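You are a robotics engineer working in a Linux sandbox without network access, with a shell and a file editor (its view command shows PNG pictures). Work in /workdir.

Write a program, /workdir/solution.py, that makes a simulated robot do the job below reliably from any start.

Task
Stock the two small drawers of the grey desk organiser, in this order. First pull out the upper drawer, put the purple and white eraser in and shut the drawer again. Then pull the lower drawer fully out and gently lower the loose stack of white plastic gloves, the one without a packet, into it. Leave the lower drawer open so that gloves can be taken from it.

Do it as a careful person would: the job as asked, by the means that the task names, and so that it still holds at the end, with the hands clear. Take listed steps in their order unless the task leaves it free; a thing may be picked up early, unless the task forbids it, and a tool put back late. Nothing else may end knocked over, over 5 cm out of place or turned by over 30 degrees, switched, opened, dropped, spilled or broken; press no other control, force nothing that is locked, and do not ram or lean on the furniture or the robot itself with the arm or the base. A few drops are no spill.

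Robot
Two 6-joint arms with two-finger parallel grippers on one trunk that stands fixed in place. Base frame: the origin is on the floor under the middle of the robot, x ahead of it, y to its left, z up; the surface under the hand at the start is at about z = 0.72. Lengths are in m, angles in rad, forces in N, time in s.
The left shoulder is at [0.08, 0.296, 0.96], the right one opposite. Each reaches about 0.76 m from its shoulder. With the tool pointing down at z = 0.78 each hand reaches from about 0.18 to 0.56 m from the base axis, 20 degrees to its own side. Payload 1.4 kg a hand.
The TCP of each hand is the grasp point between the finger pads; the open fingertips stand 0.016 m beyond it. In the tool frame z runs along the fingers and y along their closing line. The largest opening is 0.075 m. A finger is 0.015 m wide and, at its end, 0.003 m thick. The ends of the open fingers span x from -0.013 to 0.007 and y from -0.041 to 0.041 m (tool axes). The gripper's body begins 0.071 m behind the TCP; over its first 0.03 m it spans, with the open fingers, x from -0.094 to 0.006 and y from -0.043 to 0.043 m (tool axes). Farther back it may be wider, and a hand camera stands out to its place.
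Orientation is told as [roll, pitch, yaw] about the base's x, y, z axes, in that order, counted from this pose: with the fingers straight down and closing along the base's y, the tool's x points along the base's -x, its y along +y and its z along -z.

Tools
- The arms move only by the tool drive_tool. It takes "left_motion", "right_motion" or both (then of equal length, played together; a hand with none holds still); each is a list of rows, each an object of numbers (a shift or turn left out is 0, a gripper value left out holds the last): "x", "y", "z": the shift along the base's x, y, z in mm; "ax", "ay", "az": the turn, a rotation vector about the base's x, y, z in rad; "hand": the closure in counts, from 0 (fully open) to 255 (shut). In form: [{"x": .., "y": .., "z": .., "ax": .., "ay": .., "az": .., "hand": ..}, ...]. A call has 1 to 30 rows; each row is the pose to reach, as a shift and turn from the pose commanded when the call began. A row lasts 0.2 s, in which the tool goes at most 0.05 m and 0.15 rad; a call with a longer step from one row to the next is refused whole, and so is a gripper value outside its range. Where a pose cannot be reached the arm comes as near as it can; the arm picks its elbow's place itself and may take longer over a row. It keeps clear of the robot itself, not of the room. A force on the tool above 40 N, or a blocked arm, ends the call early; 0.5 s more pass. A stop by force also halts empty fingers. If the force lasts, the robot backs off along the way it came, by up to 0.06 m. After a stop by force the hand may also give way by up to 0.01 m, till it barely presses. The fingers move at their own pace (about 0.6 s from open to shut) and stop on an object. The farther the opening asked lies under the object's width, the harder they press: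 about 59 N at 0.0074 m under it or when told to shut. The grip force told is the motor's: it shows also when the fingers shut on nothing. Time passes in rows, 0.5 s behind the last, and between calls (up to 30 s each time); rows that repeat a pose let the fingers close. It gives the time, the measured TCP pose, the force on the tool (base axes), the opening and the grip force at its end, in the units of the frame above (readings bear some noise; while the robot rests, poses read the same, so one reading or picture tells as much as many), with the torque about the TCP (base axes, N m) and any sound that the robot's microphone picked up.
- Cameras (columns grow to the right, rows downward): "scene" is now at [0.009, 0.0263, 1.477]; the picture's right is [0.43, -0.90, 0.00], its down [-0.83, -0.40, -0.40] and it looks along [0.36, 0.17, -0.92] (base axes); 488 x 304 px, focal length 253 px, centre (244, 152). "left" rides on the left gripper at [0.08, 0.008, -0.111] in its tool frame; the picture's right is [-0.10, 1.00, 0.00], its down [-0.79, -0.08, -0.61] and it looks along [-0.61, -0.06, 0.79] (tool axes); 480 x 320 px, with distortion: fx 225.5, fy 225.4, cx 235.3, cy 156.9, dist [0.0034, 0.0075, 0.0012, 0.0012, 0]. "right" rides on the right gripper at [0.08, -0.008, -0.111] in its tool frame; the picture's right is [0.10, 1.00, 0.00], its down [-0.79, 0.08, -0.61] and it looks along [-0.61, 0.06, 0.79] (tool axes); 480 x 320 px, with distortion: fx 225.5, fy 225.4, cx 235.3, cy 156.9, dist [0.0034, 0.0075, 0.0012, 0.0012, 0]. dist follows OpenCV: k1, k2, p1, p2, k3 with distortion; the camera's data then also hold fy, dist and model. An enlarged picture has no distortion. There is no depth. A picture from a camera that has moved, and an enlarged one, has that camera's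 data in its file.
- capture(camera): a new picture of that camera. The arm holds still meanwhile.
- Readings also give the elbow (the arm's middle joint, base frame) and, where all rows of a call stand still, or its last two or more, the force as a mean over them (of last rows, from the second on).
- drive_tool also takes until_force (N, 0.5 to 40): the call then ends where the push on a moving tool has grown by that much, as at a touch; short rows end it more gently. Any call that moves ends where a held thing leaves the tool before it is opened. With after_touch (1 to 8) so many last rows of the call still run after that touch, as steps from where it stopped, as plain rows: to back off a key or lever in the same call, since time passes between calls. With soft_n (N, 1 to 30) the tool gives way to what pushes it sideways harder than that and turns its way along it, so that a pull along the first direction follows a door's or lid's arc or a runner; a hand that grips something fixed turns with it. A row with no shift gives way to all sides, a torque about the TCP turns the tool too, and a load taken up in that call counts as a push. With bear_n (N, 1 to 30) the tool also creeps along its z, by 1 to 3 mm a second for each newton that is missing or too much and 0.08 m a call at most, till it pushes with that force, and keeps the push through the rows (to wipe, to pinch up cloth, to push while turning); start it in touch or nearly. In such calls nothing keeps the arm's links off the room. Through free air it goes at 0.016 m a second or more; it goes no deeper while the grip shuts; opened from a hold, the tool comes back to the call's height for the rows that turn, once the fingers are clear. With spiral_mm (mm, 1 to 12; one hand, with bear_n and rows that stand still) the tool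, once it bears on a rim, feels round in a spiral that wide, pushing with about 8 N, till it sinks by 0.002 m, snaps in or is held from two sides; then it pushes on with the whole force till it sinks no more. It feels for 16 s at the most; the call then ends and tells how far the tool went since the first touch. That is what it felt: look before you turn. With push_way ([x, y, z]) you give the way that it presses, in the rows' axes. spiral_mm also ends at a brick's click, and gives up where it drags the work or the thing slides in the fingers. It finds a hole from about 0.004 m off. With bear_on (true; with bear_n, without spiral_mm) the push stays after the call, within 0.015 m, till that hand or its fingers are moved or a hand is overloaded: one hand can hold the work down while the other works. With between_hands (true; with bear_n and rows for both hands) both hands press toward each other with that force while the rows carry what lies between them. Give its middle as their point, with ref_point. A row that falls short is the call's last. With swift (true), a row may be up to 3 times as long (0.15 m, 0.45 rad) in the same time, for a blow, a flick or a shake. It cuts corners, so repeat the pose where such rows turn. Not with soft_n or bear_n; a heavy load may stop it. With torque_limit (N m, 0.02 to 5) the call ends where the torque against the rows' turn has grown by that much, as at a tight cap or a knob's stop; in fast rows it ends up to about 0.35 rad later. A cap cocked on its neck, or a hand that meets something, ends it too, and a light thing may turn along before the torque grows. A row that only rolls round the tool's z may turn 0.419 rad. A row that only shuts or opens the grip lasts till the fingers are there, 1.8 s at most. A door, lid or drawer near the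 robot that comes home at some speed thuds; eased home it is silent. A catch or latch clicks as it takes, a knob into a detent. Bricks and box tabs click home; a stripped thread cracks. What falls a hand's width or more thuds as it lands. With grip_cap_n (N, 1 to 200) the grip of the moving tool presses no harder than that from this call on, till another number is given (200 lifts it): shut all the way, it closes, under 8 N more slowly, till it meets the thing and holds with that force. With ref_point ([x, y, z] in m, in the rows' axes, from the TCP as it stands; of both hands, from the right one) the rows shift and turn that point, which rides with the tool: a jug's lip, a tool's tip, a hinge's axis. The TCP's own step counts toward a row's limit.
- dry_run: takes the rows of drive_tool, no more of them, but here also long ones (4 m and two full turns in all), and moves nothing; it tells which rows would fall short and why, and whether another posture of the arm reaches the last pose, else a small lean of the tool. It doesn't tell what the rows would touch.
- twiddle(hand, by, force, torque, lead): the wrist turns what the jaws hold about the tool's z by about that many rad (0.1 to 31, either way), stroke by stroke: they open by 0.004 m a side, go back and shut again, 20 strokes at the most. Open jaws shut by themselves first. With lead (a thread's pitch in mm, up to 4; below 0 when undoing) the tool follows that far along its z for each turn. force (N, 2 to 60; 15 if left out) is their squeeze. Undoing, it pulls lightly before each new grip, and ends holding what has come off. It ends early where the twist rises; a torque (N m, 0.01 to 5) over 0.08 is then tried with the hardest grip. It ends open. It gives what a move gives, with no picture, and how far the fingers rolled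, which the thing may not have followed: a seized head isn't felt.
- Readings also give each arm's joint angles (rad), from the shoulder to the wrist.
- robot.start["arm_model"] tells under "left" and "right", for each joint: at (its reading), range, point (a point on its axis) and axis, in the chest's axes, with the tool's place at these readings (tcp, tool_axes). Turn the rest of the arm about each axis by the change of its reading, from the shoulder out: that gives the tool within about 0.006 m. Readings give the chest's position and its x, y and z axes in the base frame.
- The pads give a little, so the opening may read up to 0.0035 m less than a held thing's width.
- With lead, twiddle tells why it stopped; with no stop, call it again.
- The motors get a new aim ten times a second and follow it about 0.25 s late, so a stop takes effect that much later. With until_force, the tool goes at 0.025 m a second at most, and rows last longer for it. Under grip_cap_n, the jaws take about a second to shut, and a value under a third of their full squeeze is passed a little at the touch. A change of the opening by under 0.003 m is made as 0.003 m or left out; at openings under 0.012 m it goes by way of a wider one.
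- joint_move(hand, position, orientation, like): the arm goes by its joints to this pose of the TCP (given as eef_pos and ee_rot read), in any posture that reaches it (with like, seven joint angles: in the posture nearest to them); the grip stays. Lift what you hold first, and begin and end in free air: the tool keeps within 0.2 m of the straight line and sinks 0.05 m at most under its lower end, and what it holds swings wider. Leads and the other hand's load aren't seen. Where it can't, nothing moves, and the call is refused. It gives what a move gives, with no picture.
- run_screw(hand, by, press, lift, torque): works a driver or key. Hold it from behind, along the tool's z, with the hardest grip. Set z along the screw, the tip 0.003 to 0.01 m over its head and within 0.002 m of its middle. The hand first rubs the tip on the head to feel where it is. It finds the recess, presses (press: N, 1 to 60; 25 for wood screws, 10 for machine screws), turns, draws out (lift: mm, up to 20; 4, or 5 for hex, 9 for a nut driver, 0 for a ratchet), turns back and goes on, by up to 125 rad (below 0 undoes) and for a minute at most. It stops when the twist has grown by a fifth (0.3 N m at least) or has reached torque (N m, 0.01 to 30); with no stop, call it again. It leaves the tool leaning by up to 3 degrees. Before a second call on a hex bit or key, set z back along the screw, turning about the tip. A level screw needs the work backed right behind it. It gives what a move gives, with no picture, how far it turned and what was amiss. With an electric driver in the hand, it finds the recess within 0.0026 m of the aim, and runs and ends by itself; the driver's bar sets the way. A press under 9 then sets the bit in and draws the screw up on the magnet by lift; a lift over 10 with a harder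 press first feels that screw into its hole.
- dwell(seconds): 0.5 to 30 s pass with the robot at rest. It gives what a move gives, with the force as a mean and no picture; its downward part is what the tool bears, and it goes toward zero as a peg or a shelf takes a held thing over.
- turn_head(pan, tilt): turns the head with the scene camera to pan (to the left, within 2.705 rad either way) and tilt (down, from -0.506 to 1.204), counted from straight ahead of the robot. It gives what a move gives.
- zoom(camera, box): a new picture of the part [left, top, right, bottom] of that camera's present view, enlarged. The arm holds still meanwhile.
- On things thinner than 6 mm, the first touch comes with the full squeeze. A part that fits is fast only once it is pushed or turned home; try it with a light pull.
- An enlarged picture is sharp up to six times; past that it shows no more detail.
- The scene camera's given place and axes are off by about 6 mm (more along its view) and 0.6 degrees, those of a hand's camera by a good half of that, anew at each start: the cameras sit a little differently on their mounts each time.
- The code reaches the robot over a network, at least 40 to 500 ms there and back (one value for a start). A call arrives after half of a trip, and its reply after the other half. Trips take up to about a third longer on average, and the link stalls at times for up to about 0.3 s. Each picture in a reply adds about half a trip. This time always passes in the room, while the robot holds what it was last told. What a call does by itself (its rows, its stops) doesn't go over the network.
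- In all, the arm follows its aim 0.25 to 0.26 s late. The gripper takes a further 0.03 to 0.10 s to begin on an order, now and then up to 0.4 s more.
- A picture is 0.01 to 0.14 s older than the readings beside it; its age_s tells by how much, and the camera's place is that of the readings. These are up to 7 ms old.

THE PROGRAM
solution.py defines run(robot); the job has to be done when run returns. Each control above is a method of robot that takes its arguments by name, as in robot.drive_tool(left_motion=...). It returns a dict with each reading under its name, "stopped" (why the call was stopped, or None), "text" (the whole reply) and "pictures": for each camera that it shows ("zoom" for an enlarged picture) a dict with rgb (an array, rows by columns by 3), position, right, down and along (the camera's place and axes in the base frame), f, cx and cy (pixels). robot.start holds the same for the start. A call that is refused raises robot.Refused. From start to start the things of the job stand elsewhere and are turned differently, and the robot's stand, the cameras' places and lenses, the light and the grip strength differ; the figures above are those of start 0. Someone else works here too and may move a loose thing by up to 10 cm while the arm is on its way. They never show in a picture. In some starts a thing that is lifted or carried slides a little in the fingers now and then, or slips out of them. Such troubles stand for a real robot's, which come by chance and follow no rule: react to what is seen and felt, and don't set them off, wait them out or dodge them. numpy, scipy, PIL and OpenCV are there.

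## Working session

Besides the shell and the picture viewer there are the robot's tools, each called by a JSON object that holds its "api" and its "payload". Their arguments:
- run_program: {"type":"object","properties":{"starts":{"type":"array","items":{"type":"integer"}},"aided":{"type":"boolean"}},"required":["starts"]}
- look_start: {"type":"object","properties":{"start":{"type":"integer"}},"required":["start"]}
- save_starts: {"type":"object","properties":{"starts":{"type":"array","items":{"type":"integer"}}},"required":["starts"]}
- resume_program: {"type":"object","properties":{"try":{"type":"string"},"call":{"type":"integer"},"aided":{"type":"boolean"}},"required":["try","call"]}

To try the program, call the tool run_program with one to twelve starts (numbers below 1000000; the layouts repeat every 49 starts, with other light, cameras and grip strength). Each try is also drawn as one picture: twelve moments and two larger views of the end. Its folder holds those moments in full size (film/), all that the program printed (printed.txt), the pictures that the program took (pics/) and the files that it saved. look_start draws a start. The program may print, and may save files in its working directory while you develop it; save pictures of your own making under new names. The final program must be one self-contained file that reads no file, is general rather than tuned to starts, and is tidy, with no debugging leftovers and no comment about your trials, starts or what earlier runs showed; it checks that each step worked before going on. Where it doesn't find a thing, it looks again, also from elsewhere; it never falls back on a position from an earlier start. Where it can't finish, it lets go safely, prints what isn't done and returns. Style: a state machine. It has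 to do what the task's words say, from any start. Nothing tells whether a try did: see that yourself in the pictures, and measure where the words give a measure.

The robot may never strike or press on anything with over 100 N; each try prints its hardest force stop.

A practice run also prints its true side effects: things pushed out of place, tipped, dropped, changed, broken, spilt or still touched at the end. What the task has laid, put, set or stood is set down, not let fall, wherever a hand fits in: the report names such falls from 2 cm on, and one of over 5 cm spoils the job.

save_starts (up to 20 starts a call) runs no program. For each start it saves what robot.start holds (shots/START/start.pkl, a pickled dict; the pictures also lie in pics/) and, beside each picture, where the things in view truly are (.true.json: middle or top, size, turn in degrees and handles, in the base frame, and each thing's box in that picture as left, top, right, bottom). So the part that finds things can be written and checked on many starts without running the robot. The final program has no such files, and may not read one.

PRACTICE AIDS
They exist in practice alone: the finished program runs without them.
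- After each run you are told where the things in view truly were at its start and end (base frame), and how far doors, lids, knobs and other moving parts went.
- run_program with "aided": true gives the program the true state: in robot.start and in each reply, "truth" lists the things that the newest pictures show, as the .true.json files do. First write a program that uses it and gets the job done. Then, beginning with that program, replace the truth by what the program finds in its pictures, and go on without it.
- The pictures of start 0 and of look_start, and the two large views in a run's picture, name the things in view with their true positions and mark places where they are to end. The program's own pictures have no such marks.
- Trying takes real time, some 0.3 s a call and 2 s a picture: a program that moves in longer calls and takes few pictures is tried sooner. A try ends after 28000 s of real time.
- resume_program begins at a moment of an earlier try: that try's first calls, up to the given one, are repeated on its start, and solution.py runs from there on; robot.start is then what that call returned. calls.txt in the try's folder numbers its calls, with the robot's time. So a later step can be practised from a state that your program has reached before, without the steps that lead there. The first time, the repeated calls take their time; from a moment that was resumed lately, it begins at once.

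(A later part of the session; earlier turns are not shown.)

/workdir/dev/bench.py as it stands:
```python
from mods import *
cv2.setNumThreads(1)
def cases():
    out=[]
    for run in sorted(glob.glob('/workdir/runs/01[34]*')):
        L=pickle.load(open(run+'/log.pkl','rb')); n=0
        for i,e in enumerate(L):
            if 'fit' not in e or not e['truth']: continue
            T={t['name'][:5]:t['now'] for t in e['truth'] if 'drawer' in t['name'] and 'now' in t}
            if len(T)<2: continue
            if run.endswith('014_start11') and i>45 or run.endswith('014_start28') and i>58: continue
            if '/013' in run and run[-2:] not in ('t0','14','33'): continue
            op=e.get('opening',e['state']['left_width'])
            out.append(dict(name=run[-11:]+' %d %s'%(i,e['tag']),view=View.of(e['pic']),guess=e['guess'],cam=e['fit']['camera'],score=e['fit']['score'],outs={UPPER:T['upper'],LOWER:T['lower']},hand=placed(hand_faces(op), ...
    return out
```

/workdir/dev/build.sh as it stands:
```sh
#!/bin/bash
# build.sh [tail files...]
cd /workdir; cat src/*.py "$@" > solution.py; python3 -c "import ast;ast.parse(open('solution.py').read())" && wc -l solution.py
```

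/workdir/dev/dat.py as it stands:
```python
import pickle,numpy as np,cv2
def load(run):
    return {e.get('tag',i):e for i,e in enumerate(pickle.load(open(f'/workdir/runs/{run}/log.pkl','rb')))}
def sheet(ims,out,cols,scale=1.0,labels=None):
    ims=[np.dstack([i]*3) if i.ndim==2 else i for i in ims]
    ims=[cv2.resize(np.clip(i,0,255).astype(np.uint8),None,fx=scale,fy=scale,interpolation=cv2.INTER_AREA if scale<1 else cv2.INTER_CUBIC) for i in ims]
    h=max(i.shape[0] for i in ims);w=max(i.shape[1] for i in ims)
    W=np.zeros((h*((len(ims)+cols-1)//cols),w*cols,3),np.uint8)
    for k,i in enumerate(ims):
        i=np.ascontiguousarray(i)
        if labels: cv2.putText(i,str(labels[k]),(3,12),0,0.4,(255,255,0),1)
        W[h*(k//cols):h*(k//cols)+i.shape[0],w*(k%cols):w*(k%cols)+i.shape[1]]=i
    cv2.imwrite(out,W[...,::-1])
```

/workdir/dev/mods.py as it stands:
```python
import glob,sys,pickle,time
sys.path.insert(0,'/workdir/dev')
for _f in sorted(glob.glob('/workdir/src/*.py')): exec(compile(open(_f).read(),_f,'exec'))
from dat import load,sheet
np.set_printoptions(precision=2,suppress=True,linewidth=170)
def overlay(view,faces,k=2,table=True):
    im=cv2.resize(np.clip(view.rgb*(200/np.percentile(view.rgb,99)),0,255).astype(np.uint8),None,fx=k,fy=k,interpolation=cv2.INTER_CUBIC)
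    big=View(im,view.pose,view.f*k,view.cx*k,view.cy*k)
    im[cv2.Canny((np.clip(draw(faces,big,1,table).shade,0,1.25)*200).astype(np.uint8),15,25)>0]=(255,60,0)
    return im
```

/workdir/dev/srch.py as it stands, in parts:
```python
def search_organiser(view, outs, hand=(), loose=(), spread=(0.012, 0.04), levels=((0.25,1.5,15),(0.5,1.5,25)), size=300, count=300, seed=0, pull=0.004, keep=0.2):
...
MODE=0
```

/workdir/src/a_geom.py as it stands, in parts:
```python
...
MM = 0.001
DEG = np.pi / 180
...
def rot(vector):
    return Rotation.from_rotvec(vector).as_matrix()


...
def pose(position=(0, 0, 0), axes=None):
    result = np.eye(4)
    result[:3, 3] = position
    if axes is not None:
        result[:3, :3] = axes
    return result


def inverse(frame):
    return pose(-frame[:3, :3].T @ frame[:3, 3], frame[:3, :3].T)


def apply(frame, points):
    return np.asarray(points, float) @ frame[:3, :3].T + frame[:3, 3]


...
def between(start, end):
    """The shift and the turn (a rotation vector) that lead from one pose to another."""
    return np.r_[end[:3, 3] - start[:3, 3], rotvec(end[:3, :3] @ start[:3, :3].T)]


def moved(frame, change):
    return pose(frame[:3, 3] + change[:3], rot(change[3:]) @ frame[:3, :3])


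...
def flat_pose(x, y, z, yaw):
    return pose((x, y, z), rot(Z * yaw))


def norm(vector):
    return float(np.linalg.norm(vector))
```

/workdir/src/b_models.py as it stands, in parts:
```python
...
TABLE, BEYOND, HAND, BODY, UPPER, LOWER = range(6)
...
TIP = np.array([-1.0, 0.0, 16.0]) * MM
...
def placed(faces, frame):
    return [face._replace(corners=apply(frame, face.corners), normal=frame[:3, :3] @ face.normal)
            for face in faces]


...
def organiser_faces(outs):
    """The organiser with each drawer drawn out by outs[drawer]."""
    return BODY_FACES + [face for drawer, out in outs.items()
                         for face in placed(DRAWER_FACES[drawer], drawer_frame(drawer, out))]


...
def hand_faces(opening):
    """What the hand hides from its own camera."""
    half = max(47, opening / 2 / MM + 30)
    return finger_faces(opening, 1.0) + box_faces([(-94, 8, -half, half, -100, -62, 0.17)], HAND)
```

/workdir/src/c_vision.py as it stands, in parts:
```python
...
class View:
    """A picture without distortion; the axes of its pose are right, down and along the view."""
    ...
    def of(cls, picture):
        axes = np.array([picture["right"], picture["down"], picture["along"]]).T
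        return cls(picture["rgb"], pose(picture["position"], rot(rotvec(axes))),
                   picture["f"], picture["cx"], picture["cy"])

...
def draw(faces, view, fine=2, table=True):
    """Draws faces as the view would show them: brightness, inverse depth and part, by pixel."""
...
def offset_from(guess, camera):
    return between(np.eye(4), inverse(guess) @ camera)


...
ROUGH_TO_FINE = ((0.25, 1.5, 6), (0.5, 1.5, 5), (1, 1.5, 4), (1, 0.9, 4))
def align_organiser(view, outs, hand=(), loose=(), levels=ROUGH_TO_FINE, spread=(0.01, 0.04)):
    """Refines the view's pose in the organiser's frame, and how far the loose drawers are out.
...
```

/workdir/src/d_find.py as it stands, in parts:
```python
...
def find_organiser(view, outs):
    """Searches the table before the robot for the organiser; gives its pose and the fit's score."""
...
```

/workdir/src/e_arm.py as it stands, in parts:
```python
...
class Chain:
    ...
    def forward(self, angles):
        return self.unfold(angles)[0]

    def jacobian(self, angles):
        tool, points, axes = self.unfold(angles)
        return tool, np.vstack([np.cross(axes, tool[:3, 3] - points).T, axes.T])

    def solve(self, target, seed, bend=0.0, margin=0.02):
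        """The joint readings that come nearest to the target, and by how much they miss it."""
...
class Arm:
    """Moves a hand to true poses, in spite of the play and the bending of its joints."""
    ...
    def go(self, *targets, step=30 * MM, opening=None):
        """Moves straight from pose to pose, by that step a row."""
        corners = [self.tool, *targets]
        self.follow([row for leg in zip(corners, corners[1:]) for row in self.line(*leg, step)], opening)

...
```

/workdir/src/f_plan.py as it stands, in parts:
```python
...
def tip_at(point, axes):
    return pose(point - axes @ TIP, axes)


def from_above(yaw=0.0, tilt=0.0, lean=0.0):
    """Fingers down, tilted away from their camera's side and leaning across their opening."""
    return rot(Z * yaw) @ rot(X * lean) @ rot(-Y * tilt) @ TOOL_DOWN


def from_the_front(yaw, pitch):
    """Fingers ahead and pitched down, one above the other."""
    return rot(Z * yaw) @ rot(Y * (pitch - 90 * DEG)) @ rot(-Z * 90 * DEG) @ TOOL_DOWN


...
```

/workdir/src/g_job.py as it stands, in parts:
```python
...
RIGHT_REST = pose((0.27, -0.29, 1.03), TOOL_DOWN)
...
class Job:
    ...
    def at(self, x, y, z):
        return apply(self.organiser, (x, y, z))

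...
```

View /workdir/tmp/a.png

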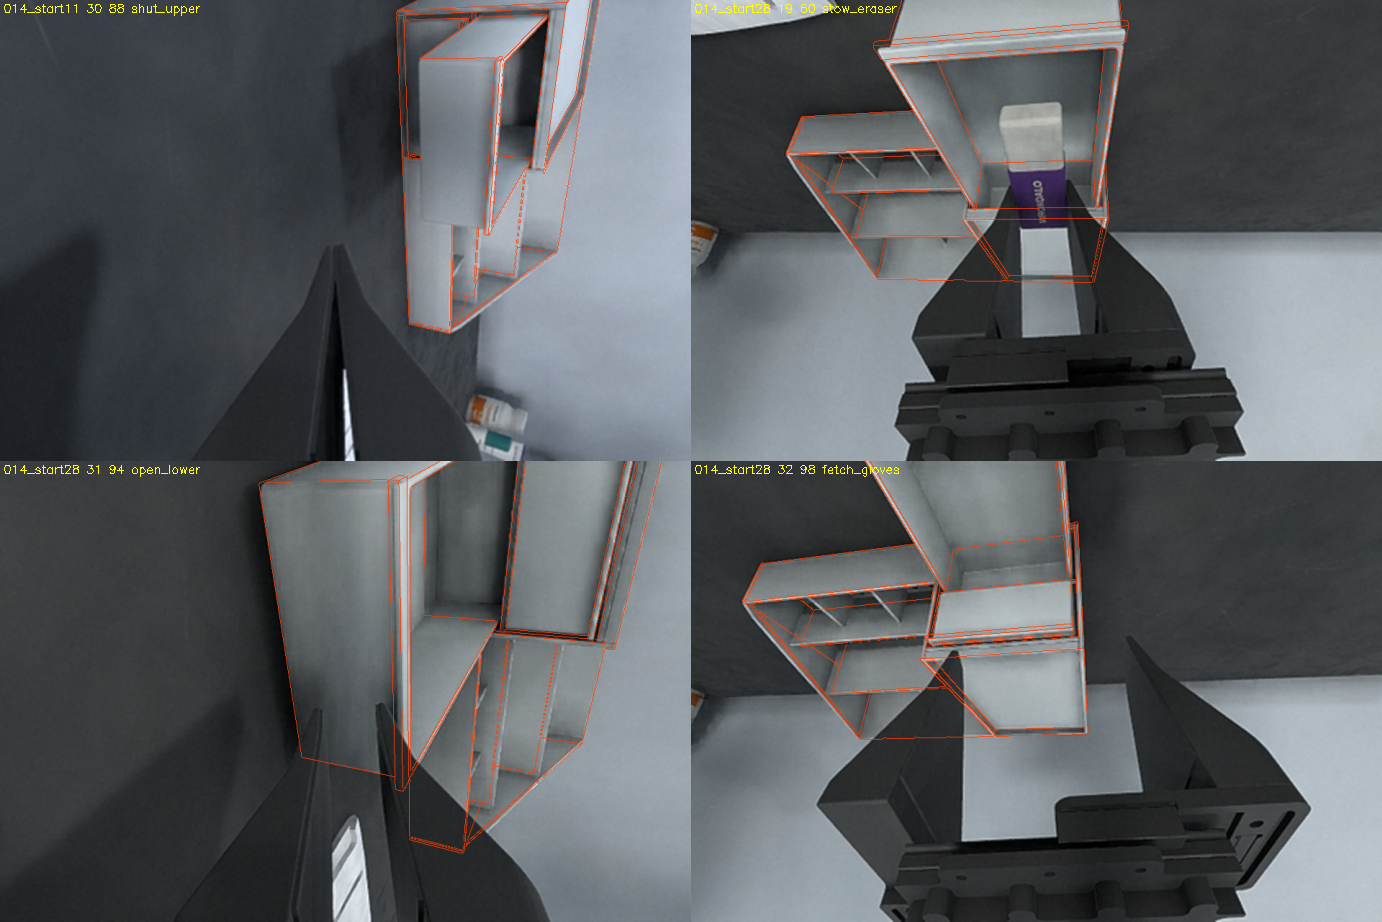

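```bash
cd /workdir && cat > dev/b5.py <<'E'
from bench import *
exec(open('/workdir/dev/srch.py').read())
class R: pass
rows=[]
for run in sorted(glob.glob('/workdir/runs/01[34]*')):
    L=pickle.load(open(run+'/log.pkl','rb')); s=int(run.split('start')[1])
    r=R(); r.start=pickle.load(open(f'/workdir/shots/{s}/start.pkl','rb')); arm=Arm(r,'left'); seq=[]
    for i,e in enumerate(L):
        if 'fit' not in e or not e['truth']: continue
        T={t['name'][:5]:t for t in e['truth'] if 'drawer' in t['name'] and 'now' in t}
        if len(T)<2 or run.endswith('014_start11') and i>32 or run.endswith('014_start28') and i>36: continue
        outs={UPPER:T['upper']['now'],LOWER:T['lower']['now']}
        ax=-np.array(T['upper']['axis']); yaw=np.arctan2(ax[1],ax[0])
        O=flat_pose(*T['upper']['centre'][:2],0.72,yaw)@pose((-0.087+outs[UPPER],0,0))
        v=View.of(e['pic']); hand=placed(hand_faces(e.get('opening',e['state']['left_width'])),inverse(e['eye']))
        fits=[align_organiser(v.at(e['fit']['camera']),outs,hand,(),ROUGH_TO_FINE[2:])]
        for k in range(4):
            if max(f.score for f in fits)>0.61: break
            f=search_organiser(v.at(e['guess']),outs,hand,seed=k,spread=(.025,.06),size=600,pull=0.002)
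            f=search_organiser(v.at(f.camera),outs,hand,seed=k)
            fits.append(align_organiser(v.at(f.camera),outs,hand,(),ROUGH_TO_FINE[2:]))
        b=max(fits,key=lambda f:f.score)
        if b.score<0.4: continue
        q=arm.chain.solve(v.pose@inverse(arm.mount),np.array(e['state']['left_joint angles'])[arm.chain.joints],margin=-1)[0]
        seq.append(dict(tag=e['tag'],i=i,q=q,cam=b.camera,eye=e['eye'],O=O,score=b.score,outs=outs,guess=e['guess']))
    rows.append((run,s,seq))
pickle.dump(rows,open('/workdir/tmp/seq.pkl','wb'))
E
python3 dev/b5.py; cat > dev/b6.py <<'E'
from mods import *
class R: pass
np.set_printoptions(precision=1,suppress=True,linewidth=170)
for run,s,seq in pickle.load(open('/workdir/tmp/seq.pkl','rb')):
    if run[-11:] not in ('014_start28','014_start11','013_start14'): continue
    r=R(); r.start=pickle.load(open(f'/workdir/shots/{s}/start.pkl','rb')); arm=Arm(r,'left'); print(run)
    for e in seq:
        tool=e['O']@e['cam']@inverse(e['eye']); b=arm.chain.solve(tool,e['q'],margin=-1)[0]-e['q']
        d=between(arm.chain.forward(e['q']),tool)
        print('%-14s %.2f'%(e['tag'][:14],e['score']),e['q'],'bend',b/DEG,'d',d[:3]/MM,d[3:]/DEG)
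E
python3 dev/b6.py
```

```text
/workdir/runs/013_start14
4              0.61 [ 0.4 -0.   2.   0.6  1.8  0.3] bend [-1.   1.1 -0.8  1.9 -1.2 -1.7] d [-2.8  5.3 -5.2] [ 0.8  2.4 -1.1]
7              0.69 [ 0.5  0.8  2.4 -1.   2.  -1.3] bend [-1.5  0.7 -0.8  1.7 -2.3 -2.4] d [ 3.9  5.5 -7.6] [ 1.8  2.  -1.6]
9              0.62 [ 0.5  0.8  2.3 -1.   2.  -1.3] bend [-1.4  0.7 -0.9  1.9 -2.1 -2.3] d [ 3.9  5.3 -7.8] [ 1.8  2.  -1.5]
12             0.64 [ 0.4  0.8  2.2 -0.9  2.  -1.3] bend [-1.1  0.7 -1.2  2.4 -1.6 -1.8] d [ 3.4  4.4 -7.8] [ 1.7  2.1 -1.2]
14             0.69 [ 0.4  0.8  2.2 -0.9  2.  -1.3] bend [-1.   0.8 -1.3  2.5 -1.4 -1.8] d [ 4.   4.5 -7.8] [ 1.7  2.  -1. ]
16             0.65 [ 0.5  0.8  2.3 -1.   2.  -1.3] bend [-1.8  0.7 -0.8  1.8 -2.4 -2.5] d [ 4.5  7.9 -7.8] [ 1.9  2.  -1.4]
18             0.63 [ 0.7  0.7  2.7 -1.3  2.2 -1.2] bend [-2.2  1.3 -0.9  0.7 -1.9 -3. ] d [ 5.9  7.5 -7.1] [ 2.5  1.5 -0.8]
23             0.66 [0.4 0.1 2.1 0.6 1.7 0.4] bend [-0.4  0.6  0.   1.1 -0.5 -1.6] d [-4.9  3.9 -4.8] [ 0.9  1.8 -1.2]
25             0.69 [0.8 0.6 1.5 0.7 1.9 0.8] bend [-1.   0.1  0.7  1.3 -0.9 -2.1] d [-2.8 12.3 -5.6] [ 1.8  2.  -1.2]
/workdir/runs/014_start11
8 survey       0.62 [0.2 0.3 1.7 0.5 1.7 0.1] bend [-0.2 -1.2  1.1 -0.5 -0.2 -0.7] d [-3.   2.1  2.4] [ 0.1 -0.5 -0.5]
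10 open_upper  0.72 [ 0.3  0.8  2.  -0.8  1.8 -1.4] bend [-0.3 -0.8  1.2 -0.3 -1.  -0.8] d [-2.8  0.8  1.7] [ 0.3  0.2 -1. ]
12 open_upper  0.68 [ 0.3  0.8  1.9 -0.7  1.8 -1.5] bend [ 0.1 -1.   1.2 -0.1 -0.7 -0.5] d [-3.6 -1.6  2.1] [ 0.2  0.2 -0.9]
16 open_upper  0.70 [ 0.2  0.9  1.8 -0.7  1.8 -1.5] bend [ 0.2 -0.9  1.1 -0.1 -0.5 -0.4] d [-3.4 -2.1  1.8] [ 0.2  0.2 -0.8]
18 open_upper  0.68 [ 0.3  0.8  2.1 -0.9  1.8 -1.5] bend [ 0.3 -0.6  0.8 -0.   0.4 -0.5] d [-3.1 -0.8  1.8] [ 0.6  0.1 -0.1]
20 open_upper  0.65 [ 0.3  0.7  2.4 -1.1  1.9 -1.4] bend [-0.1 -0.6  1.1 -0.7 -0.5 -1.1] d [-3.1  0.7  1.9] [ 0.7 -0.  -0.8]
23 open_upper  0.68 [ 0.4  0.6  2.6 -1.1  1.9 -1.4] bend [-0.1 -0.5  1.  -0.7 -0.6 -1.1] d [-2.8  0.5  1.7] [ 0.7 -0.1 -0.9]
35 stow_eraser 0.56 [0.1 0.8 1.2 0.7 1.6 0.1] bend [-0.3 -2.1  4.  -3.  -0.5 -1. ] d [-3.9  2.6  0.1] [-0.1 -1.1 -0.8]
37 stow_eraser 0.48 [0.1 0.8 1.3 0.5 1.6 0.1] bend [ 0.  -1.3  2.2 -1.4 -0.5 -0.7] d [-3.3 -0.4  1.2] [-0.1 -0.5 -0.9]
42 stow_eraser 0.62 [0.2 0.4 1.6 0.8 1.6 0.1] bend [-0.3 -1.2  1.6 -1.3 -0.3 -1.1] d [-1.6  2.5  0.7] [-0.  -0.8 -0.8]
61 shut_upper  0.67 [ 0.3  0.6  3.  -1.5  1.9 -1.4] bend [ 0.1  0.3  0.8 -1.4 -0.2 -0.8] d [-2.3 -0.5  1.7] [ 0.5 -0.3 -0.7]
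88 shut_upper  0.64 [ 0.3  0.5  3.  -1.4  1.9 -1.4] bend [ 1.4  0.3  0.7 -1.2  1.2  0.1] d [-3.7 -2.7  1.5] [ 0.4 -0.4 -0.3]
/workdir/runs/014_start28
8 survey       0.63 [0.4 0.4 1.6 0.6 1.8 0.3] bend [ 0.6 -4.4  5.3 -4.6 -0.1  4.9] d [-6.7 -5.8  9.4] [-4.5 -3.3  3.3]
30 open_upper  0.71 [ 0.5  0.9  1.8 -0.6  2.  -1.4] bend [ 0.2 -3.2  6.7 -7.3 -0.4  4.4] d [-14.6   3.5   9.9] [-5.9 -3.2  1.4]
32 open_upper  0.68 [ 0.5  0.9  1.7 -0.5  2.  -1.5] bend [ 0.5 -3.5  7.  -7.2 -0.2  4.6] d [-15.7   0.7  10.8] [-5.8 -3.3  1.4]
36 open_upper  0.69 [ 0.4  1.   1.5 -0.4  2.  -1.5] bend [ 0.4 -3.7  7.5 -7.5 -0.4  4.5] d [-15.2   1.   10.9] [-5.8 -3.3  1.3]
38 open_upper  0.69 [ 0.5  0.9  1.9 -0.6  2.  -1.4] bend [ 0.6 -2.9  6.  -6.8  0.5  4.6] d [-14.8   2.3  10.5] [-5.7 -3.4  1.9]
40 open_upper  0.63 [ 0.6  0.8  2.1 -0.8  2.1 -1.4] bend [ 1.1 -2.5  5.1 -6.1  1.   5. ] d [-15.4   1.6   9.7] [-6.1 -3.2  2. ]
43 open_upper  0.67 [ 0.7  0.7  2.2 -0.7  2.2 -1.3] bend [ 1.3 -2.5  4.8 -5.7  1.   5.2] d [-15.2   0.7   9. ] [-6.3 -3.   1.9]
60 stow_eraser 0.44 [0.3 0.8 1.1 0.8 1.6 0.2] bend [ 0.2 -6.1 10.5 -8.7 -0.1  5. ] d [-6.9 -4.5  5.7] [-3.5 -3.7  4.2]
62 stow_eraser 0.51 [0.3 1.  1.  0.7 1.7 0.2] bend [ 0.1 -5.9 10.5 -8.3 -0.5  5.1] d [-6.7 -4.5  5.2] [-3.8 -3.3  4.3]
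67 stow_eraser 0.59 [0.4 0.6 1.3 1.  1.7 0.3] bend [ 0.6 -4.6  6.8 -6.  -0.1  5.4] d [-4.4 -7.2  3.2] [-3.4 -3.6  4.5]
69 shut_upper  0.62 [ 0.7  0.8  2.3 -0.8  2.2 -1.3] bend [ 1.6 -1.6  3.8 -5.3  1.9  5.9] d [-13.6  -0.5   7.9] [-6.4 -3.1  2.7]
71 shut_upper  0.59 [ 0.6  0.8  2.2 -0.8  2.1 -1.3] bend [ 1.4 -2.3  5.1 -6.3  0.8  5. ] d [-15.8  -0.9   9.3] [-6.2 -3.1  1.6]
75 shut_upper  0.68 [ 0.4  1.   1.6 -0.5  2.  -1.4] bend [ 0.7 -3.3  6.9 -7.2  0.3  4.8] d [-15.7  -0.2  10.5] [-5.7 -3.5  1.8]
78 shut_upper  0.69 [ 0.5  1.   1.6 -0.4  2.  -1.4] bend [ 0.2 -3.5  7.3 -7.5 -0.5  4.3] d [-14.5   3.6   9.7] [-5.7 -3.2  1.6]
81 open_lower  0.72 [ 0.5  1.1  1.7 -0.6  2.  -1.4] bend [ 0.2 -2.9  7.3 -8.5 -0.8  4.1] d [-15.    3.5   9.8] [-6.  -3.5  0.9]
83 open_lower  0.62 [ 0.5  1.1  1.6 -0.6  2.  -1.4] bend [ 0.5 -3.   7.6 -8.9 -0.2  4.3] d [-15.8   1.1  10. ] [-5.9 -3.9  1.3]
87 open_lower  0.62 [ 0.4  1.2  1.5 -0.5  2.  -1.4] bend [ 0.4 -3.4  7.9 -8.3 -0.2  4.5] d [-15.2   1.4  10.3] [-5.7 -3.6  1.5]
89 open_lower  0.66 [ 0.5  1.   1.8 -0.7  2.1 -1.4] bend [ 0.5 -2.6  6.1 -6.9  0.5  4.8] d [-14.6   3.   10.1] [-5.8 -3.3  2. ]
91 open_lower  0.65 [ 0.6  1.   2.1 -0.9  2.2 -1.3] bend [ 1.1 -1.6  4.8 -6.7  1.4  5.1] d [-14.5   1.6   8.7] [-6.1 -3.6  2.2]
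94 open_lower  0.61 [ 0.7  0.9  2.2 -0.9  2.2 -1.3] bend [ 1.2 -1.7  4.7 -6.2  0.9  5.3] d [-14.    0.8   8.3] [-6.5 -3.   1.9]
98 fetch_glove 0.48 [0.2 1.1 0.6 1.  1.6 0.1] bend [  0.8 -10.8  20.3 -13.3   0.9   4.9] d [-11.   -6.5   4.7] [-2.2 -3.6  4.1]
107 fetch_glov 0.44 [0.2 1.1 0.6 1.1 1.6 0.2] bend [  0.4  -9.   13.6 -10.4   0.6   5.2] d [ 3.8 -6.8 21.7] [-3.1 -5.5  4.6]
```

```bash
cd /workdir && cat > dev/b7.py <<'E'
from mods import *
class R: pass
np.set_printoptions(precision=1,suppress=True,linewidth=170)
def P6(v): return pose(v[:3],rot(v[3:]))
S=[]
for run,s,seq in pickle.load(open('/workdir/tmp/seq.pkl','rb')):
    seq=[e for e in seq if e['score']>0.45]
    if len(seq)<6: continue
    r=R(); r.start=pickle.load(open(f'/workdir/shots/{s}/start.pkl','rb')); arm=Arm(r,'left')
    T=[e['O']@e['cam']@inverse(e['eye']) for e in seq]
    line=run[-11:]
    for name,use in (('tool',(0,0,1)),('joints',(0,1,0)),('base+tool',(1,0,1)),('joints+tool',(0,1,1))):
        def res(x,raw=False):
            b,j,t=x.reshape(3,6)*np.array(use)[:,None]
            D=np.array([between(P6(b)@arm.chain.forward(e['q']+j)@P6(t),tt) for e,tt in zip(seq,T)])
            if raw: return D
            return np.r_[(D/([.0015]*3+[.006]*3)).ravel(),x/np.r_[[.003]*3,[.01]*3,[.02]*6,[.01]*3,[.06]*3]]
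        f=least_squares(res,np.zeros(18)); D=res(f.x,True)
        line+=' | %s %.1fmm %.2f°'%(name,np.sqrt((D[:,:3]**2).sum(1).mean())/MM,np.sqrt((D[:,3:]**2).sum(1).mean())/DEG)
    print(line); print('     joints',f.x[6:12]/DEG,'tool',f.x[12:15]/MM,f.x[15:]/DEG,'eye-mount',between(arm.mount,seq[-1]['eye'])[:3]/MM)
E
python3 dev/b7.py
```

```text
/013_start0 | tool 6.6mm 2.02° | joints 4.8mm 0.69° | base+tool 4.3mm 0.80° | joints+tool 2.8mm 0.58°
     joints [ 0.9 -0.4  1.1 -3.   0.6 -0.2] tool [ 4.4  0.7 -7.6] [-0.3  0.   1.7] eye-mount [1.3 1.  2.8]
/013_start1 | tool 7.4mm 1.85° | joints 2.7mm 0.56° | base+tool 5.2mm 0.75° | joints+tool 1.9mm 0.34°
     joints [-0.6  0.  -0.5  2.9 -0.5 -0.1] tool [-1.7  0.2  4.5] [ 0.2 -0.5  0.5] eye-mount [-0.   0.9  1.4]
013_start14 | tool 6.5mm 1.68° | joints 3.2mm 0.48° | base+tool 4.5mm 0.72° | joints+tool 2.2mm 0.35°
     joints [-0.8  0.3 -0.5  2.3 -1.1 -0.2] tool [1.1 2.2 3.5] [-0.2 -0.2  1.6] eye-mount [-0.3  6.5 -4.2]
013_start15 | tool 2.6mm 0.83° | joints 2.4mm 0.59° | base+tool 2.2mm 0.55° | joints+tool 1.7mm 0.40°
     joints [-0.4  0.3 -0.1 -0.  -1.2 -0.1] tool [ 2.   1.1 -3.3] [-0.1 -0.6  0.6] eye-mount [-7.7  0.1 12.6]
/013_start2 | tool 7.9mm 3.13° | joints 6.0mm 0.97° | base+tool 5.8mm 1.18° | joints+tool 4.0mm 0.85°
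     joints [ 1.  -0.4  1.4 -4.4  0.7  0.2] tool [  5.9  -0.7 -11.6] [-0.3 -0.6 -2.1] eye-mount [-1.8  1.7  5.1]
013_start28 | tool 6.4mm 2.46° | joints 5.9mm 0.81° | base+tool 5.8mm 0.91° | joints+tool 2.7mm 0.64°
     joints [ 0.9  0.6  0.7 -4.4  0.7  0.5] tool [ 10.4  -1.8 -16.5] [-0.2 -0.6 -4.6] eye-mount [-2.7 -4.2  1.3]
/013_start3 | tool 2.0mm 0.83° | joints 1.8mm 0.38° | base+tool 2.2mm 0.50° | joints+tool 1.4mm 0.34°
     joints [ 0.4 -0.4  0.1  0.7  1.2 -0.1] tool [ 0.4 -1.1  0.6] [-0.2  0.2  0.7] eye-mount [1.9 3.5 2.1]
013_start33 | tool 4.5mm 0.96° | joints 2.6mm 0.47° | base+tool 3.6mm 0.62° | joints+tool 2.1mm 0.45°
     joints [ 0.  -0.1 -0.1  1.3  0.7  0.2] tool [ 1.  -1.9  2.1] [-0.1 -0.1 -1.8] eye-mount [-1.9  0.2 -1.7]
/014_start0 | tool 3.6mm 1.31° | joints 4.5mm 0.57° | base+tool 2.7mm 0.62° | joints+tool 1.9mm 0.40°
     joints [ 0.4 -1.3  1.3 -2.1  0.1 -0.2] tool [ 0.5 -2.1 -7.3] [-0.6  0.1  2.1] eye-mount [1.3 1.  2.8]
014_start11 | tool 2.2mm 0.45° | joints 2.2mm 0.52° | base+tool 1.5mm 0.39° | joints+tool 1.8mm 0.45°
     joints [ 0.1 -0.1  0.4 -0.3 -0.  -0.1] tool [-0.1  1.2 -2.5] [ 0.1 -0.5  0.6] eye-mount [-2.8 -1.4  3.3]
014_start28 | tool 5.5mm 2.20° | joints 6.3mm 0.79° | base+tool 5.9mm 0.83° | joints+tool 3.5mm 0.66°
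     joints [ 0.6  1.7 -0.5 -4.3  0.   0.5] tool [ 10.7   1.4 -21. ] [-0.5 -0.1 -4.5] eye-mount [-2.7 -4.2  1.3]
```

```bash
cd /workdir && cat > dev/b8.py <<'E'
from mods import *
class R: pass
np.set_printoptions(precision=1,suppress=True,linewidth=170)
def cross(v): return np.cross(np.eye(3),v)
def H_of(ch,q):
    tool,J=ch.jacobian(q); A=tool[:3,:3]
    base=np.zeros((6,4)); base[:3,:3]=np.eye(3); base[:3,3]=np.cross(Z,tool[:3,3]-(0.6,0.2,0)); base[5,3]=1
    return tool,np.hstack([base,J,np.kron(np.eye(2),A),np.eye(6)])
D=[]
for run,s,seq in pickle.load(open('/workdir/tmp/seq.pkl','rb')):
    seq=[e for e in seq if e['score']>0.45]
    if len(seq)<6: continue
    r=R(); r.start=pickle.load(open(f'/workdir/shots/{s}/start.pkl','rb')); arm=Arm(r,'left')
    v=View.of(r.start['pictures']['scene']); O,_=find_organiser(v,{UPPER:0,LOWER:0})
    D.append((run,arm.chain,[(e['tag'],e['q'],O@e['cam']@inverse(e['eye'])) for e in seq]))
def trial(prior,walk,show=False):
    errs=[]
    for run,ch,seq in D:
        x=np.zeros(22); P=np.diag(prior**2); last=None; bend=np.zeros(6); line=[]
        for tag,q,T in seq:
            step=1 if last is None else min(1,0.15+norm(q-last))
            P=P+np.diag(walk**2)*step
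            tool,H=H_of(ch,q); inn=between(tool,T)-H@x
            if last is not None and norm(q-last)>0.6:
                old=between(ch.forward(q+bend),T); errs.append(np.r_[inn,old]); line.append('%s %s/%.0f'%(tag[:3],np.round(inn[:3]/MM),norm(old[:3])/MM))
            K=P@H.T@np.linalg.inv(H@P@H.T+np.diag([.0002]*3+[.001]*3)**2); x=x+K@inn; P=P-K@H@P; last=q
            bend=ch.solve(T,q+bend,margin=-1)[0]-q
        if show: print(run[-11:],' '.join(line))
    e=np.array(errs); return e
prior=np.r_[np.array([10,10,1])*MM,1.5*DEG,np.array([.8,.8,.8,3,1,.5])*DEG,np.array([5,2,9])*MM,np.array([.4,.4,2.5])*DEG,[2*MM]*3,[.4*DEG]*3]
walk=np.r_[np.array([1.5,1.5,0])*MM,.4*DEG,np.array([.3,.2,.2,.4,.4,.4])*DEG,np.zeros(6),[1*MM]*3,[.1*DEG]*3]
e=trial(prior,walk,True); rms=np.sqrt((e**2).mean(0)); print('KF',rms[:3]/MM,rms[3:6]/DEG,'old',rms[6:9]/MM,rms[9:]/DEG,'max',np.abs(e[:,:3]).max(0)/MM,np.abs(e[:,6:9]).max(0)/MM)
for k in (.5,2):
    e=trial(prior,walk*k); print(k,np.sqrt((e**2).mean(0))[:3]/MM)
E
python3 dev/b8.py
```

```text
/013_start0 7 [-2. -3.  0.]/18 23 [-2. -4. -3.]/19 25 [ 1.  7. -2.]/15
/013_start1 7 [ 2.  1. -2.]/3 18 [ 4. -5. -0.]/5 23 [-2. -4. -1.]/14 25 [0. 5. 1.]/12
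013_start14 7 [4. 5. 1.]/7 23 [-3. -5. -1.]/12 25 [-0.  5. -2.]/8
013_start15 7 [ 1. -0. -3.]/11 18 [ 2. -4.  1.]/4 23 [-1. -5. -0.]/10 25 [ 3.  5. -1.]/11
/013_start2 7 [-0. -4. -3.]/15 18 [ 4. -1.  0.]/9 23 [ 1. -2.  2.]/10 25 [ 1.  7. -1.]/10
013_start28 7 [-4.  2. -5.]/18 18 [2. 0. 0.]/12 23 [ 2. -4.  1.]/12
/013_start3 7 [-0. -3. -0.]/6 18 [ 5.  0. -0.]/7 23 [-3. -5. -1.]/15 25 [ 1.  4. -1.]/4
013_start33 7 [ 0.  0. -2.]/4 18 [ 4. -1. -0.]/5 23 [-3. -7. -2.]/11 25 [-0.  7.  1.]/6
/014_start0 10  [-2. -3.  1.]/16
014_start11 10  [ 0. -2. -2.]/9 35  [-0.  4. -2.]/15 42  [ 1.  2. -1.]/8 61  [-2. -2.  1.]/15
014_start28 30  [-6.  4. -5.]/14 62  [-0.  3. -1.]/16 69  [ 1. -1.  0.]/15 75  [-1.  1. -0.]/12 98  [-6. -4. -2.]/29
KF [2.6 3.8 1.8] [0.4 0.5 0.4] old [6.4 6.9 8.1] [1.  0.6 0.5] max [6.2 7.4 4.9] [23.2 13.4 15.4]
0.5 [2.6 3.9 1.9]
2 [2.7 3.8 1.7]
```

```bash
cd /workdir && cat > dev/b9.py <<'E'
from bench import *
import itertools
exec(open('/workdir/dev/srch.py').read())
C=[]
for run,s,seq in pickle.load(open('/workdir/tmp/seq.pkl','rb')):
    if not (run[-11:] in ('014_start28','014_start11','013_start14','/013_start2')): continue
    L=pickle.load(open(run+'/log.pkl','rb'))
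    for e in seq:
        if e['score']<0.45: continue
        l=L[e['i']]; C.append(dict(e,name=run[-7:]+' '+e['tag'],view=View.of(l['pic']),hand=placed(hand_faces(l.get('opening',l['state']['left_width'])),inverse(e['eye']))))
def tipof(c,cam): return apply(cam@inverse(c['eye']),TIP)
def test(name,method,st,sr):
    rng=np.random.default_rng(1); bad=[]; t=time.time()
    for c in C:
        tool=c['cam']@inverse(c['eye']); d=np.r_[rng.normal(0,st,3),rng.normal(0,sr,3)]
        outs=dict(c['outs']); loose=[k for k in outs if outs[k]>.01]
        for k in loose: outs[k]+=rng.normal(0,.006)
        f=method(c['view'].at(moved(tool,d)@c['eye']),outs,c['hand'],loose)
        err=norm(tipof(c,f.camera)-tipof(c,c['cam']))
        if err>.004 and f.score<c['score']-.01: bad.append('%s %.2f/%.2f'%(c['name'][5:11],f.score,c['score']))
    print(name,st,'bad %d/%d'%(len(bad),len(C)),'%.2fs'%((time.time()-t)/len(C)),bad[:5],flush=True)
def mk(mode,twice=False,polish=ROUGH_TO_FINE[2:],**kw):
    def m(v,outs,hand,loose):
        global MODE; MODE=mode
        f=search_organiser(v,outs,hand,loose,**kw)
        if twice: f=search_organiser(v.at(f.camera),f.outs,hand,loose,**{**kw,'spread':(.005,.02)})
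        return align_organiser(v.at(f.camera),f.outs,hand,loose,polish)
    return m
if __name__=='__main__':
  st,sr=((.004,.012),(.010,.04))[int(sys.argv[1])]
  sp=(st*2,sr*2) if st<.005 else (.015,.05)
  test('local',lambda v,o,h,l:align_organiser(v,o,h,l),st,sr)
  test('m0',mk(0,spread=sp),st,sr)
  test('m1',mk(1,spread=sp,levels=((.25,1.5,15),(.5,1.5,45))),st,sr)
  test('m1 fine',mk(1,spread=sp,levels=((.5,1.5,70),)),st,sr)
  test('m1 finer',mk(1,spread=sp,levels=((.5,1.5,30),(.5,1.,40))),st,sr)
  test('m1 twice',mk(1,True,spread=sp,levels=((.5,1.5,50),)),st,sr)
E
(python3 dev/b9.py 0 > tmp/o0 2>&1 & python3 dev/b9.py 1 > tmp/o1 2>&1; wait); cat tmp/o0 tmp/o1
```

```text
local 0.004 bad 5/50 0.60s ['14 14 0.43/0.69', '28 43  0.65/0.67', '28 69  0.54/0.62', '28 91  0.50/0.65', '28 94  0.44/0.61']
m0 0.004 bad 6/50 0.86s ['t2 7 0.50/0.65', '28 69  0.55/0.62', '28 81  0.59/0.72', '28 83  0.54/0.62', '28 89  0.51/0.66']
m1 0.004 bad 4/50 1.01s ['28 69  0.56/0.62', '28 81  0.59/0.72', '28 89  0.49/0.66', '28 94  0.44/0.61']
m1 fine 0.004 bad 2/50 1.04s ['28 69  0.55/0.62', '28 94  0.44/0.61']
m1 finer 0.004 bad 2/50 1.08s ['28 69  0.56/0.62', '28 94  0.45/0.61']
m1 twice 0.004 bad 1/50 1.30s ['28 69  0.55/0.62']
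local 0.01 bad 21/50 0.62s ['14 14 0.10/0.69', 't2 7 0.06/0.65', 't2 12 0.34/0.59', 't2 14 0.24/0.65', 't2 16 0.31/0.63']
m0 0.01 bad 13/50 0.87s ['t2 7 0.50/0.65', 't2 14 0.50/0.65', 't2 18 0.56/0.62', '11 8 s 0.16/0.62', '11 20  0.55/0.65']
m1 0.01 bad 11/50 1.00s ['14 14 0.44/0.69', 't2 14 0.47/0.65', '11 8 s 0.20/0.62', '28 8 s 0.34/0.63', '28 43  0.28/0.67']
m1 fine 0.01 bad 7/50 1.06s ['11 8 s 0.16/0.62', '11 10  0.42/0.72', '11 23  0.64/0.68', '28 43  0.65/0.67', '28 69  0.53/0.62']
m1 finer 0.01 bad 5/50 1.10s ['11 10  0.41/0.72', '28 69  0.53/0.62', '28 71  0.47/0.59', '28 89  0.49/0.66', '28 94  0.45/0.61']
m1 twice 0.01 bad 7/50 1.29s ['11 8 s 0.24/0.62', '11 10  0.39/0.72', '28 43  0.64/0.67', '28 69  0.56/0.62', '28 71  0.53/0.59']
```

```bash
cd /workdir && cat > dev/b10.py <<'E'
from b9 import *
import b9
ims=[];tags=[]
for c in C:
    if not any(k in c['name'] for k in ('28 69','28 94','11 10 ')): continue
    v=c['view'].at(c['cam']); loose=[k for k in c['outs'] if c['outs'][k]>.01]
    b9.MODE=1
    f=search_organiser(v,c['outs'],c['hand'],loose,spread=(.008,.024),levels=((.5,1.5,70),)); f0=search_organiser(v,c['outs'],c['hand'],loose,spread=(.0003,.001),levels=((.5,1.5,20),),pull=0)
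    print(c['name'],f.score,f0.score,offset_from(v.pose,f.camera)*[1e3,1e3,1e3,57,57,57],f.outs)
    ims+=[np.clip(v.rgb*(230/np.percentile(v.rgb,99.5)),0,255),np.dstack([np.clip(draw(organiser_faces(c['outs']),v).shade*230,0,255)]*3),overlay(v.at(f.camera),organiser_faces(f.outs),1)]
sheet(ims,'/workdir/tmp/a.png',3,0.95,['']*9)
E
python3 dev/b10.py
```

```text
start11 10 open_upper 1.15140836104726 1.138737440109253 [-1.1   0.26 -1.13 -0.16  0.13  0.25] {4: 0.0, 5: 0.0}
start28 69 shut_upper 1.0988371495814186 1.0610066652297974 [-2.66  0.87 -1.78 -0.04  0.28  0.34] {4: np.float64(0.13264975502994275), 5: 0.0}
start28 94 open_lower 0.9425323914099987 0.9212321043014526 [ 0.24  0.51  1.39  0.11 -0.03 -0.08] {4: 0.0, 5: np.float64(0.14382191096370991)}
```

View /workdir/tmp/a.png

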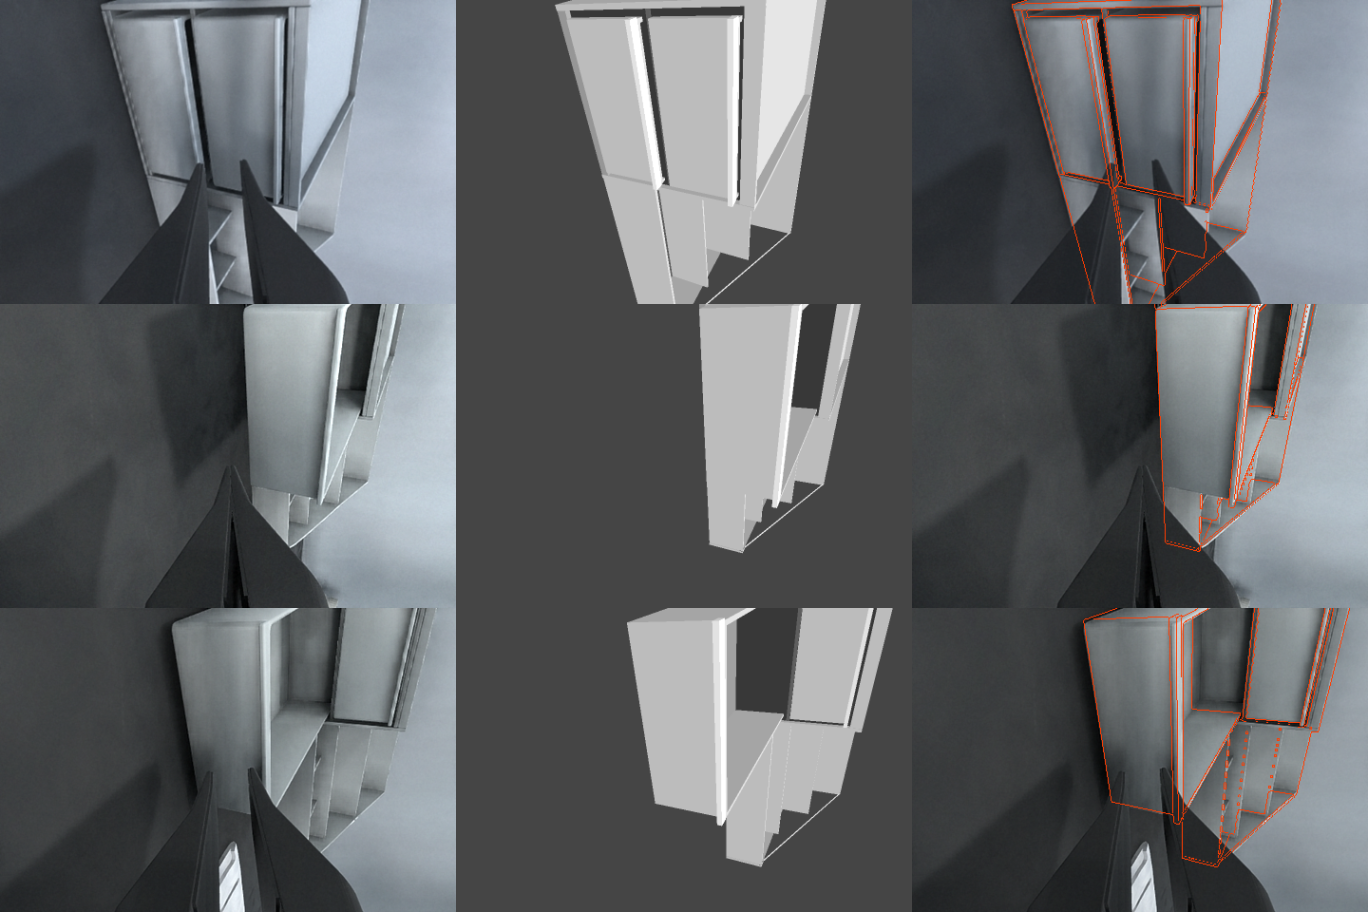

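```bash
cd /workdir && cat > dev/x5.py <<'E'
import pickle
def run(robot):
    arm=Arm(robot,'left'); Arm(robot,'right').go(RIGHT_REST); arm.go(pose((0.36,0.25,0.92),from_above(0,20*DEG))); out=[]
    def probe(tag,tools):
        o=arm.tool; rows=[dict(zip(("x","y","z","ax","ay","az"),map(float,np.r_[c[:3]/MM,c[3:]]))) for c in (between(o,t) for t in tools)]
        try: r=robot.dry_run(left_motion=rows); txt=r.get('left hand would fall short')
        except robot.Refused as e: txt='REFUSED '+str(e)
        out.append((tag,tools,txt))
    for y,z,p,yaw in product((0.1,0.14,0.19,0.24),(0.775,0.82),(26,34,42),(0,-12)):
        probe(('front',y,z,p,yaw),[tip_at(np.array([x,y,z]),from_the_front(yaw*DEG,p*DEG)) for x in np.arange(0.5,0.25,-0.01)])
    for y,t,yaw in product((-0.05,0.1,0.2,0.3,0.42),(0,15,30),(-100,-60,-25,0,30,70,100)):
        probe(('above',y,0.725,t,yaw),[tip_at(np.array([x,y,0.725]),from_above(yaw*DEG,t*DEG)) for x in np.arange(0.4,0.1,-0.0125)])
    pickle.dump(out,open('dry.pkl','wb')); print(len(out),out[0][2],out[60][2])
E
dev/build.sh dev/x5.py
```

```text
1386 solution.py
```

{"api": "run_program", "payload": {"starts": [0]}}

```text
start 0: the program ran to its end; ended at 90 s after 155 calls; force stops 0; side effects: none; picture: runs/015_start0/film.png
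truly, at the start (base frame, m): upper organiser drawer middle [0.645, 0.188, 0.789], slid to 0.0 (shut 0.0, open 0.145); eraser middle [0.382, 0.304, 0.726], turned 136.0 degrees; lower organiser drawer middle [0.645, 0.188, 0.739], slid to 0.0 (shut 0.0, open 0.145); loose stack of plastic gloves middle [0.403, -0.021, 0.723], its own corners [[0.336, -0.078, 0.722], [0.469, -0.08, 0.723], [0.459, 0.059, 0.723], [0.328, 0.039, 0.722]], 100% lying open; lower drawer top [0.646, 0.188, 0.728], turned -90.0 degrees; pen middle [0.588, -0.415, 0.725], turned -84.0 degrees; pen middle [0.618, -0.41, 0.725], turned -94.0 degrees; marker pen middle [0.653, -0.42, 0.729], turned -87.0 degrees; glue stick middle [0.7, -0.372, 0.768], turned -70.0 degrees; antiseptic tube middle [0.75, -0.455, 0.776], turned -120.0 degrees; lid middle [0.81, -0.445, 0.81], turned -130.0 degrees
truly, at the end (base frame, m): upper organiser drawer middle [0.645, 0.188, 0.789], slid to 0.0 (shut 0.0, open 0.145); eraser middle [0.382, 0.304, 0.726], turned 136.0 degrees; lower organiser drawer middle [0.645, 0.188, 0.739], slid to 0.0 (shut 0.0, open 0.145); loose stack of plastic gloves middle [0.403, -0.021, 0.723], its own corners [[0.336, -0.078, 0.722], [0.469, -0.08, 0.723], [0.459, 0.059, 0.723], [0.328, 0.039, 0.722]], 100% lying open; desk organiser middle [0.65, 0.1, 0.776], turned -90.0 degrees; packet of large gloves middle [0.511, 0.592, 0.723], its own corners [[0.397, 0.5, 0.721], [0.513, 0.505, 0.72], [0.513, 0.68, 0.72], [0.399, 0.684, 0.726]], 75% lying open
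truly, parts that move: upper organiser drawer slides from 0 (shut) to 145 (open) mm: 0 at the start, 0 to 0 on the way, 0 at the end; lower organiser drawer slides from 0 (shut) to 145 (open) mm: 0 at the start, 0 to 0 on the way, 0 at the end
153 row 15, 16, 17, 18, 19, 20, 21, 22, 23, 24, 25 (row 15: the arm would meet the robot's body; short by 0.005 m and 0.0 rad; no clear posture reaches the last pose from here) row 3, 4, 5, 6, 7, 8, 9, 10, 11, 12, 13, 14, 15, 16, 17, 18, 19, 20, 21, 22, 23, 24, 25 (row 3: joint 6 at its end (1 is at the shoulder); short by 0.008 m and 0.017 rad; no clear posture reaches the last pose from here)
```

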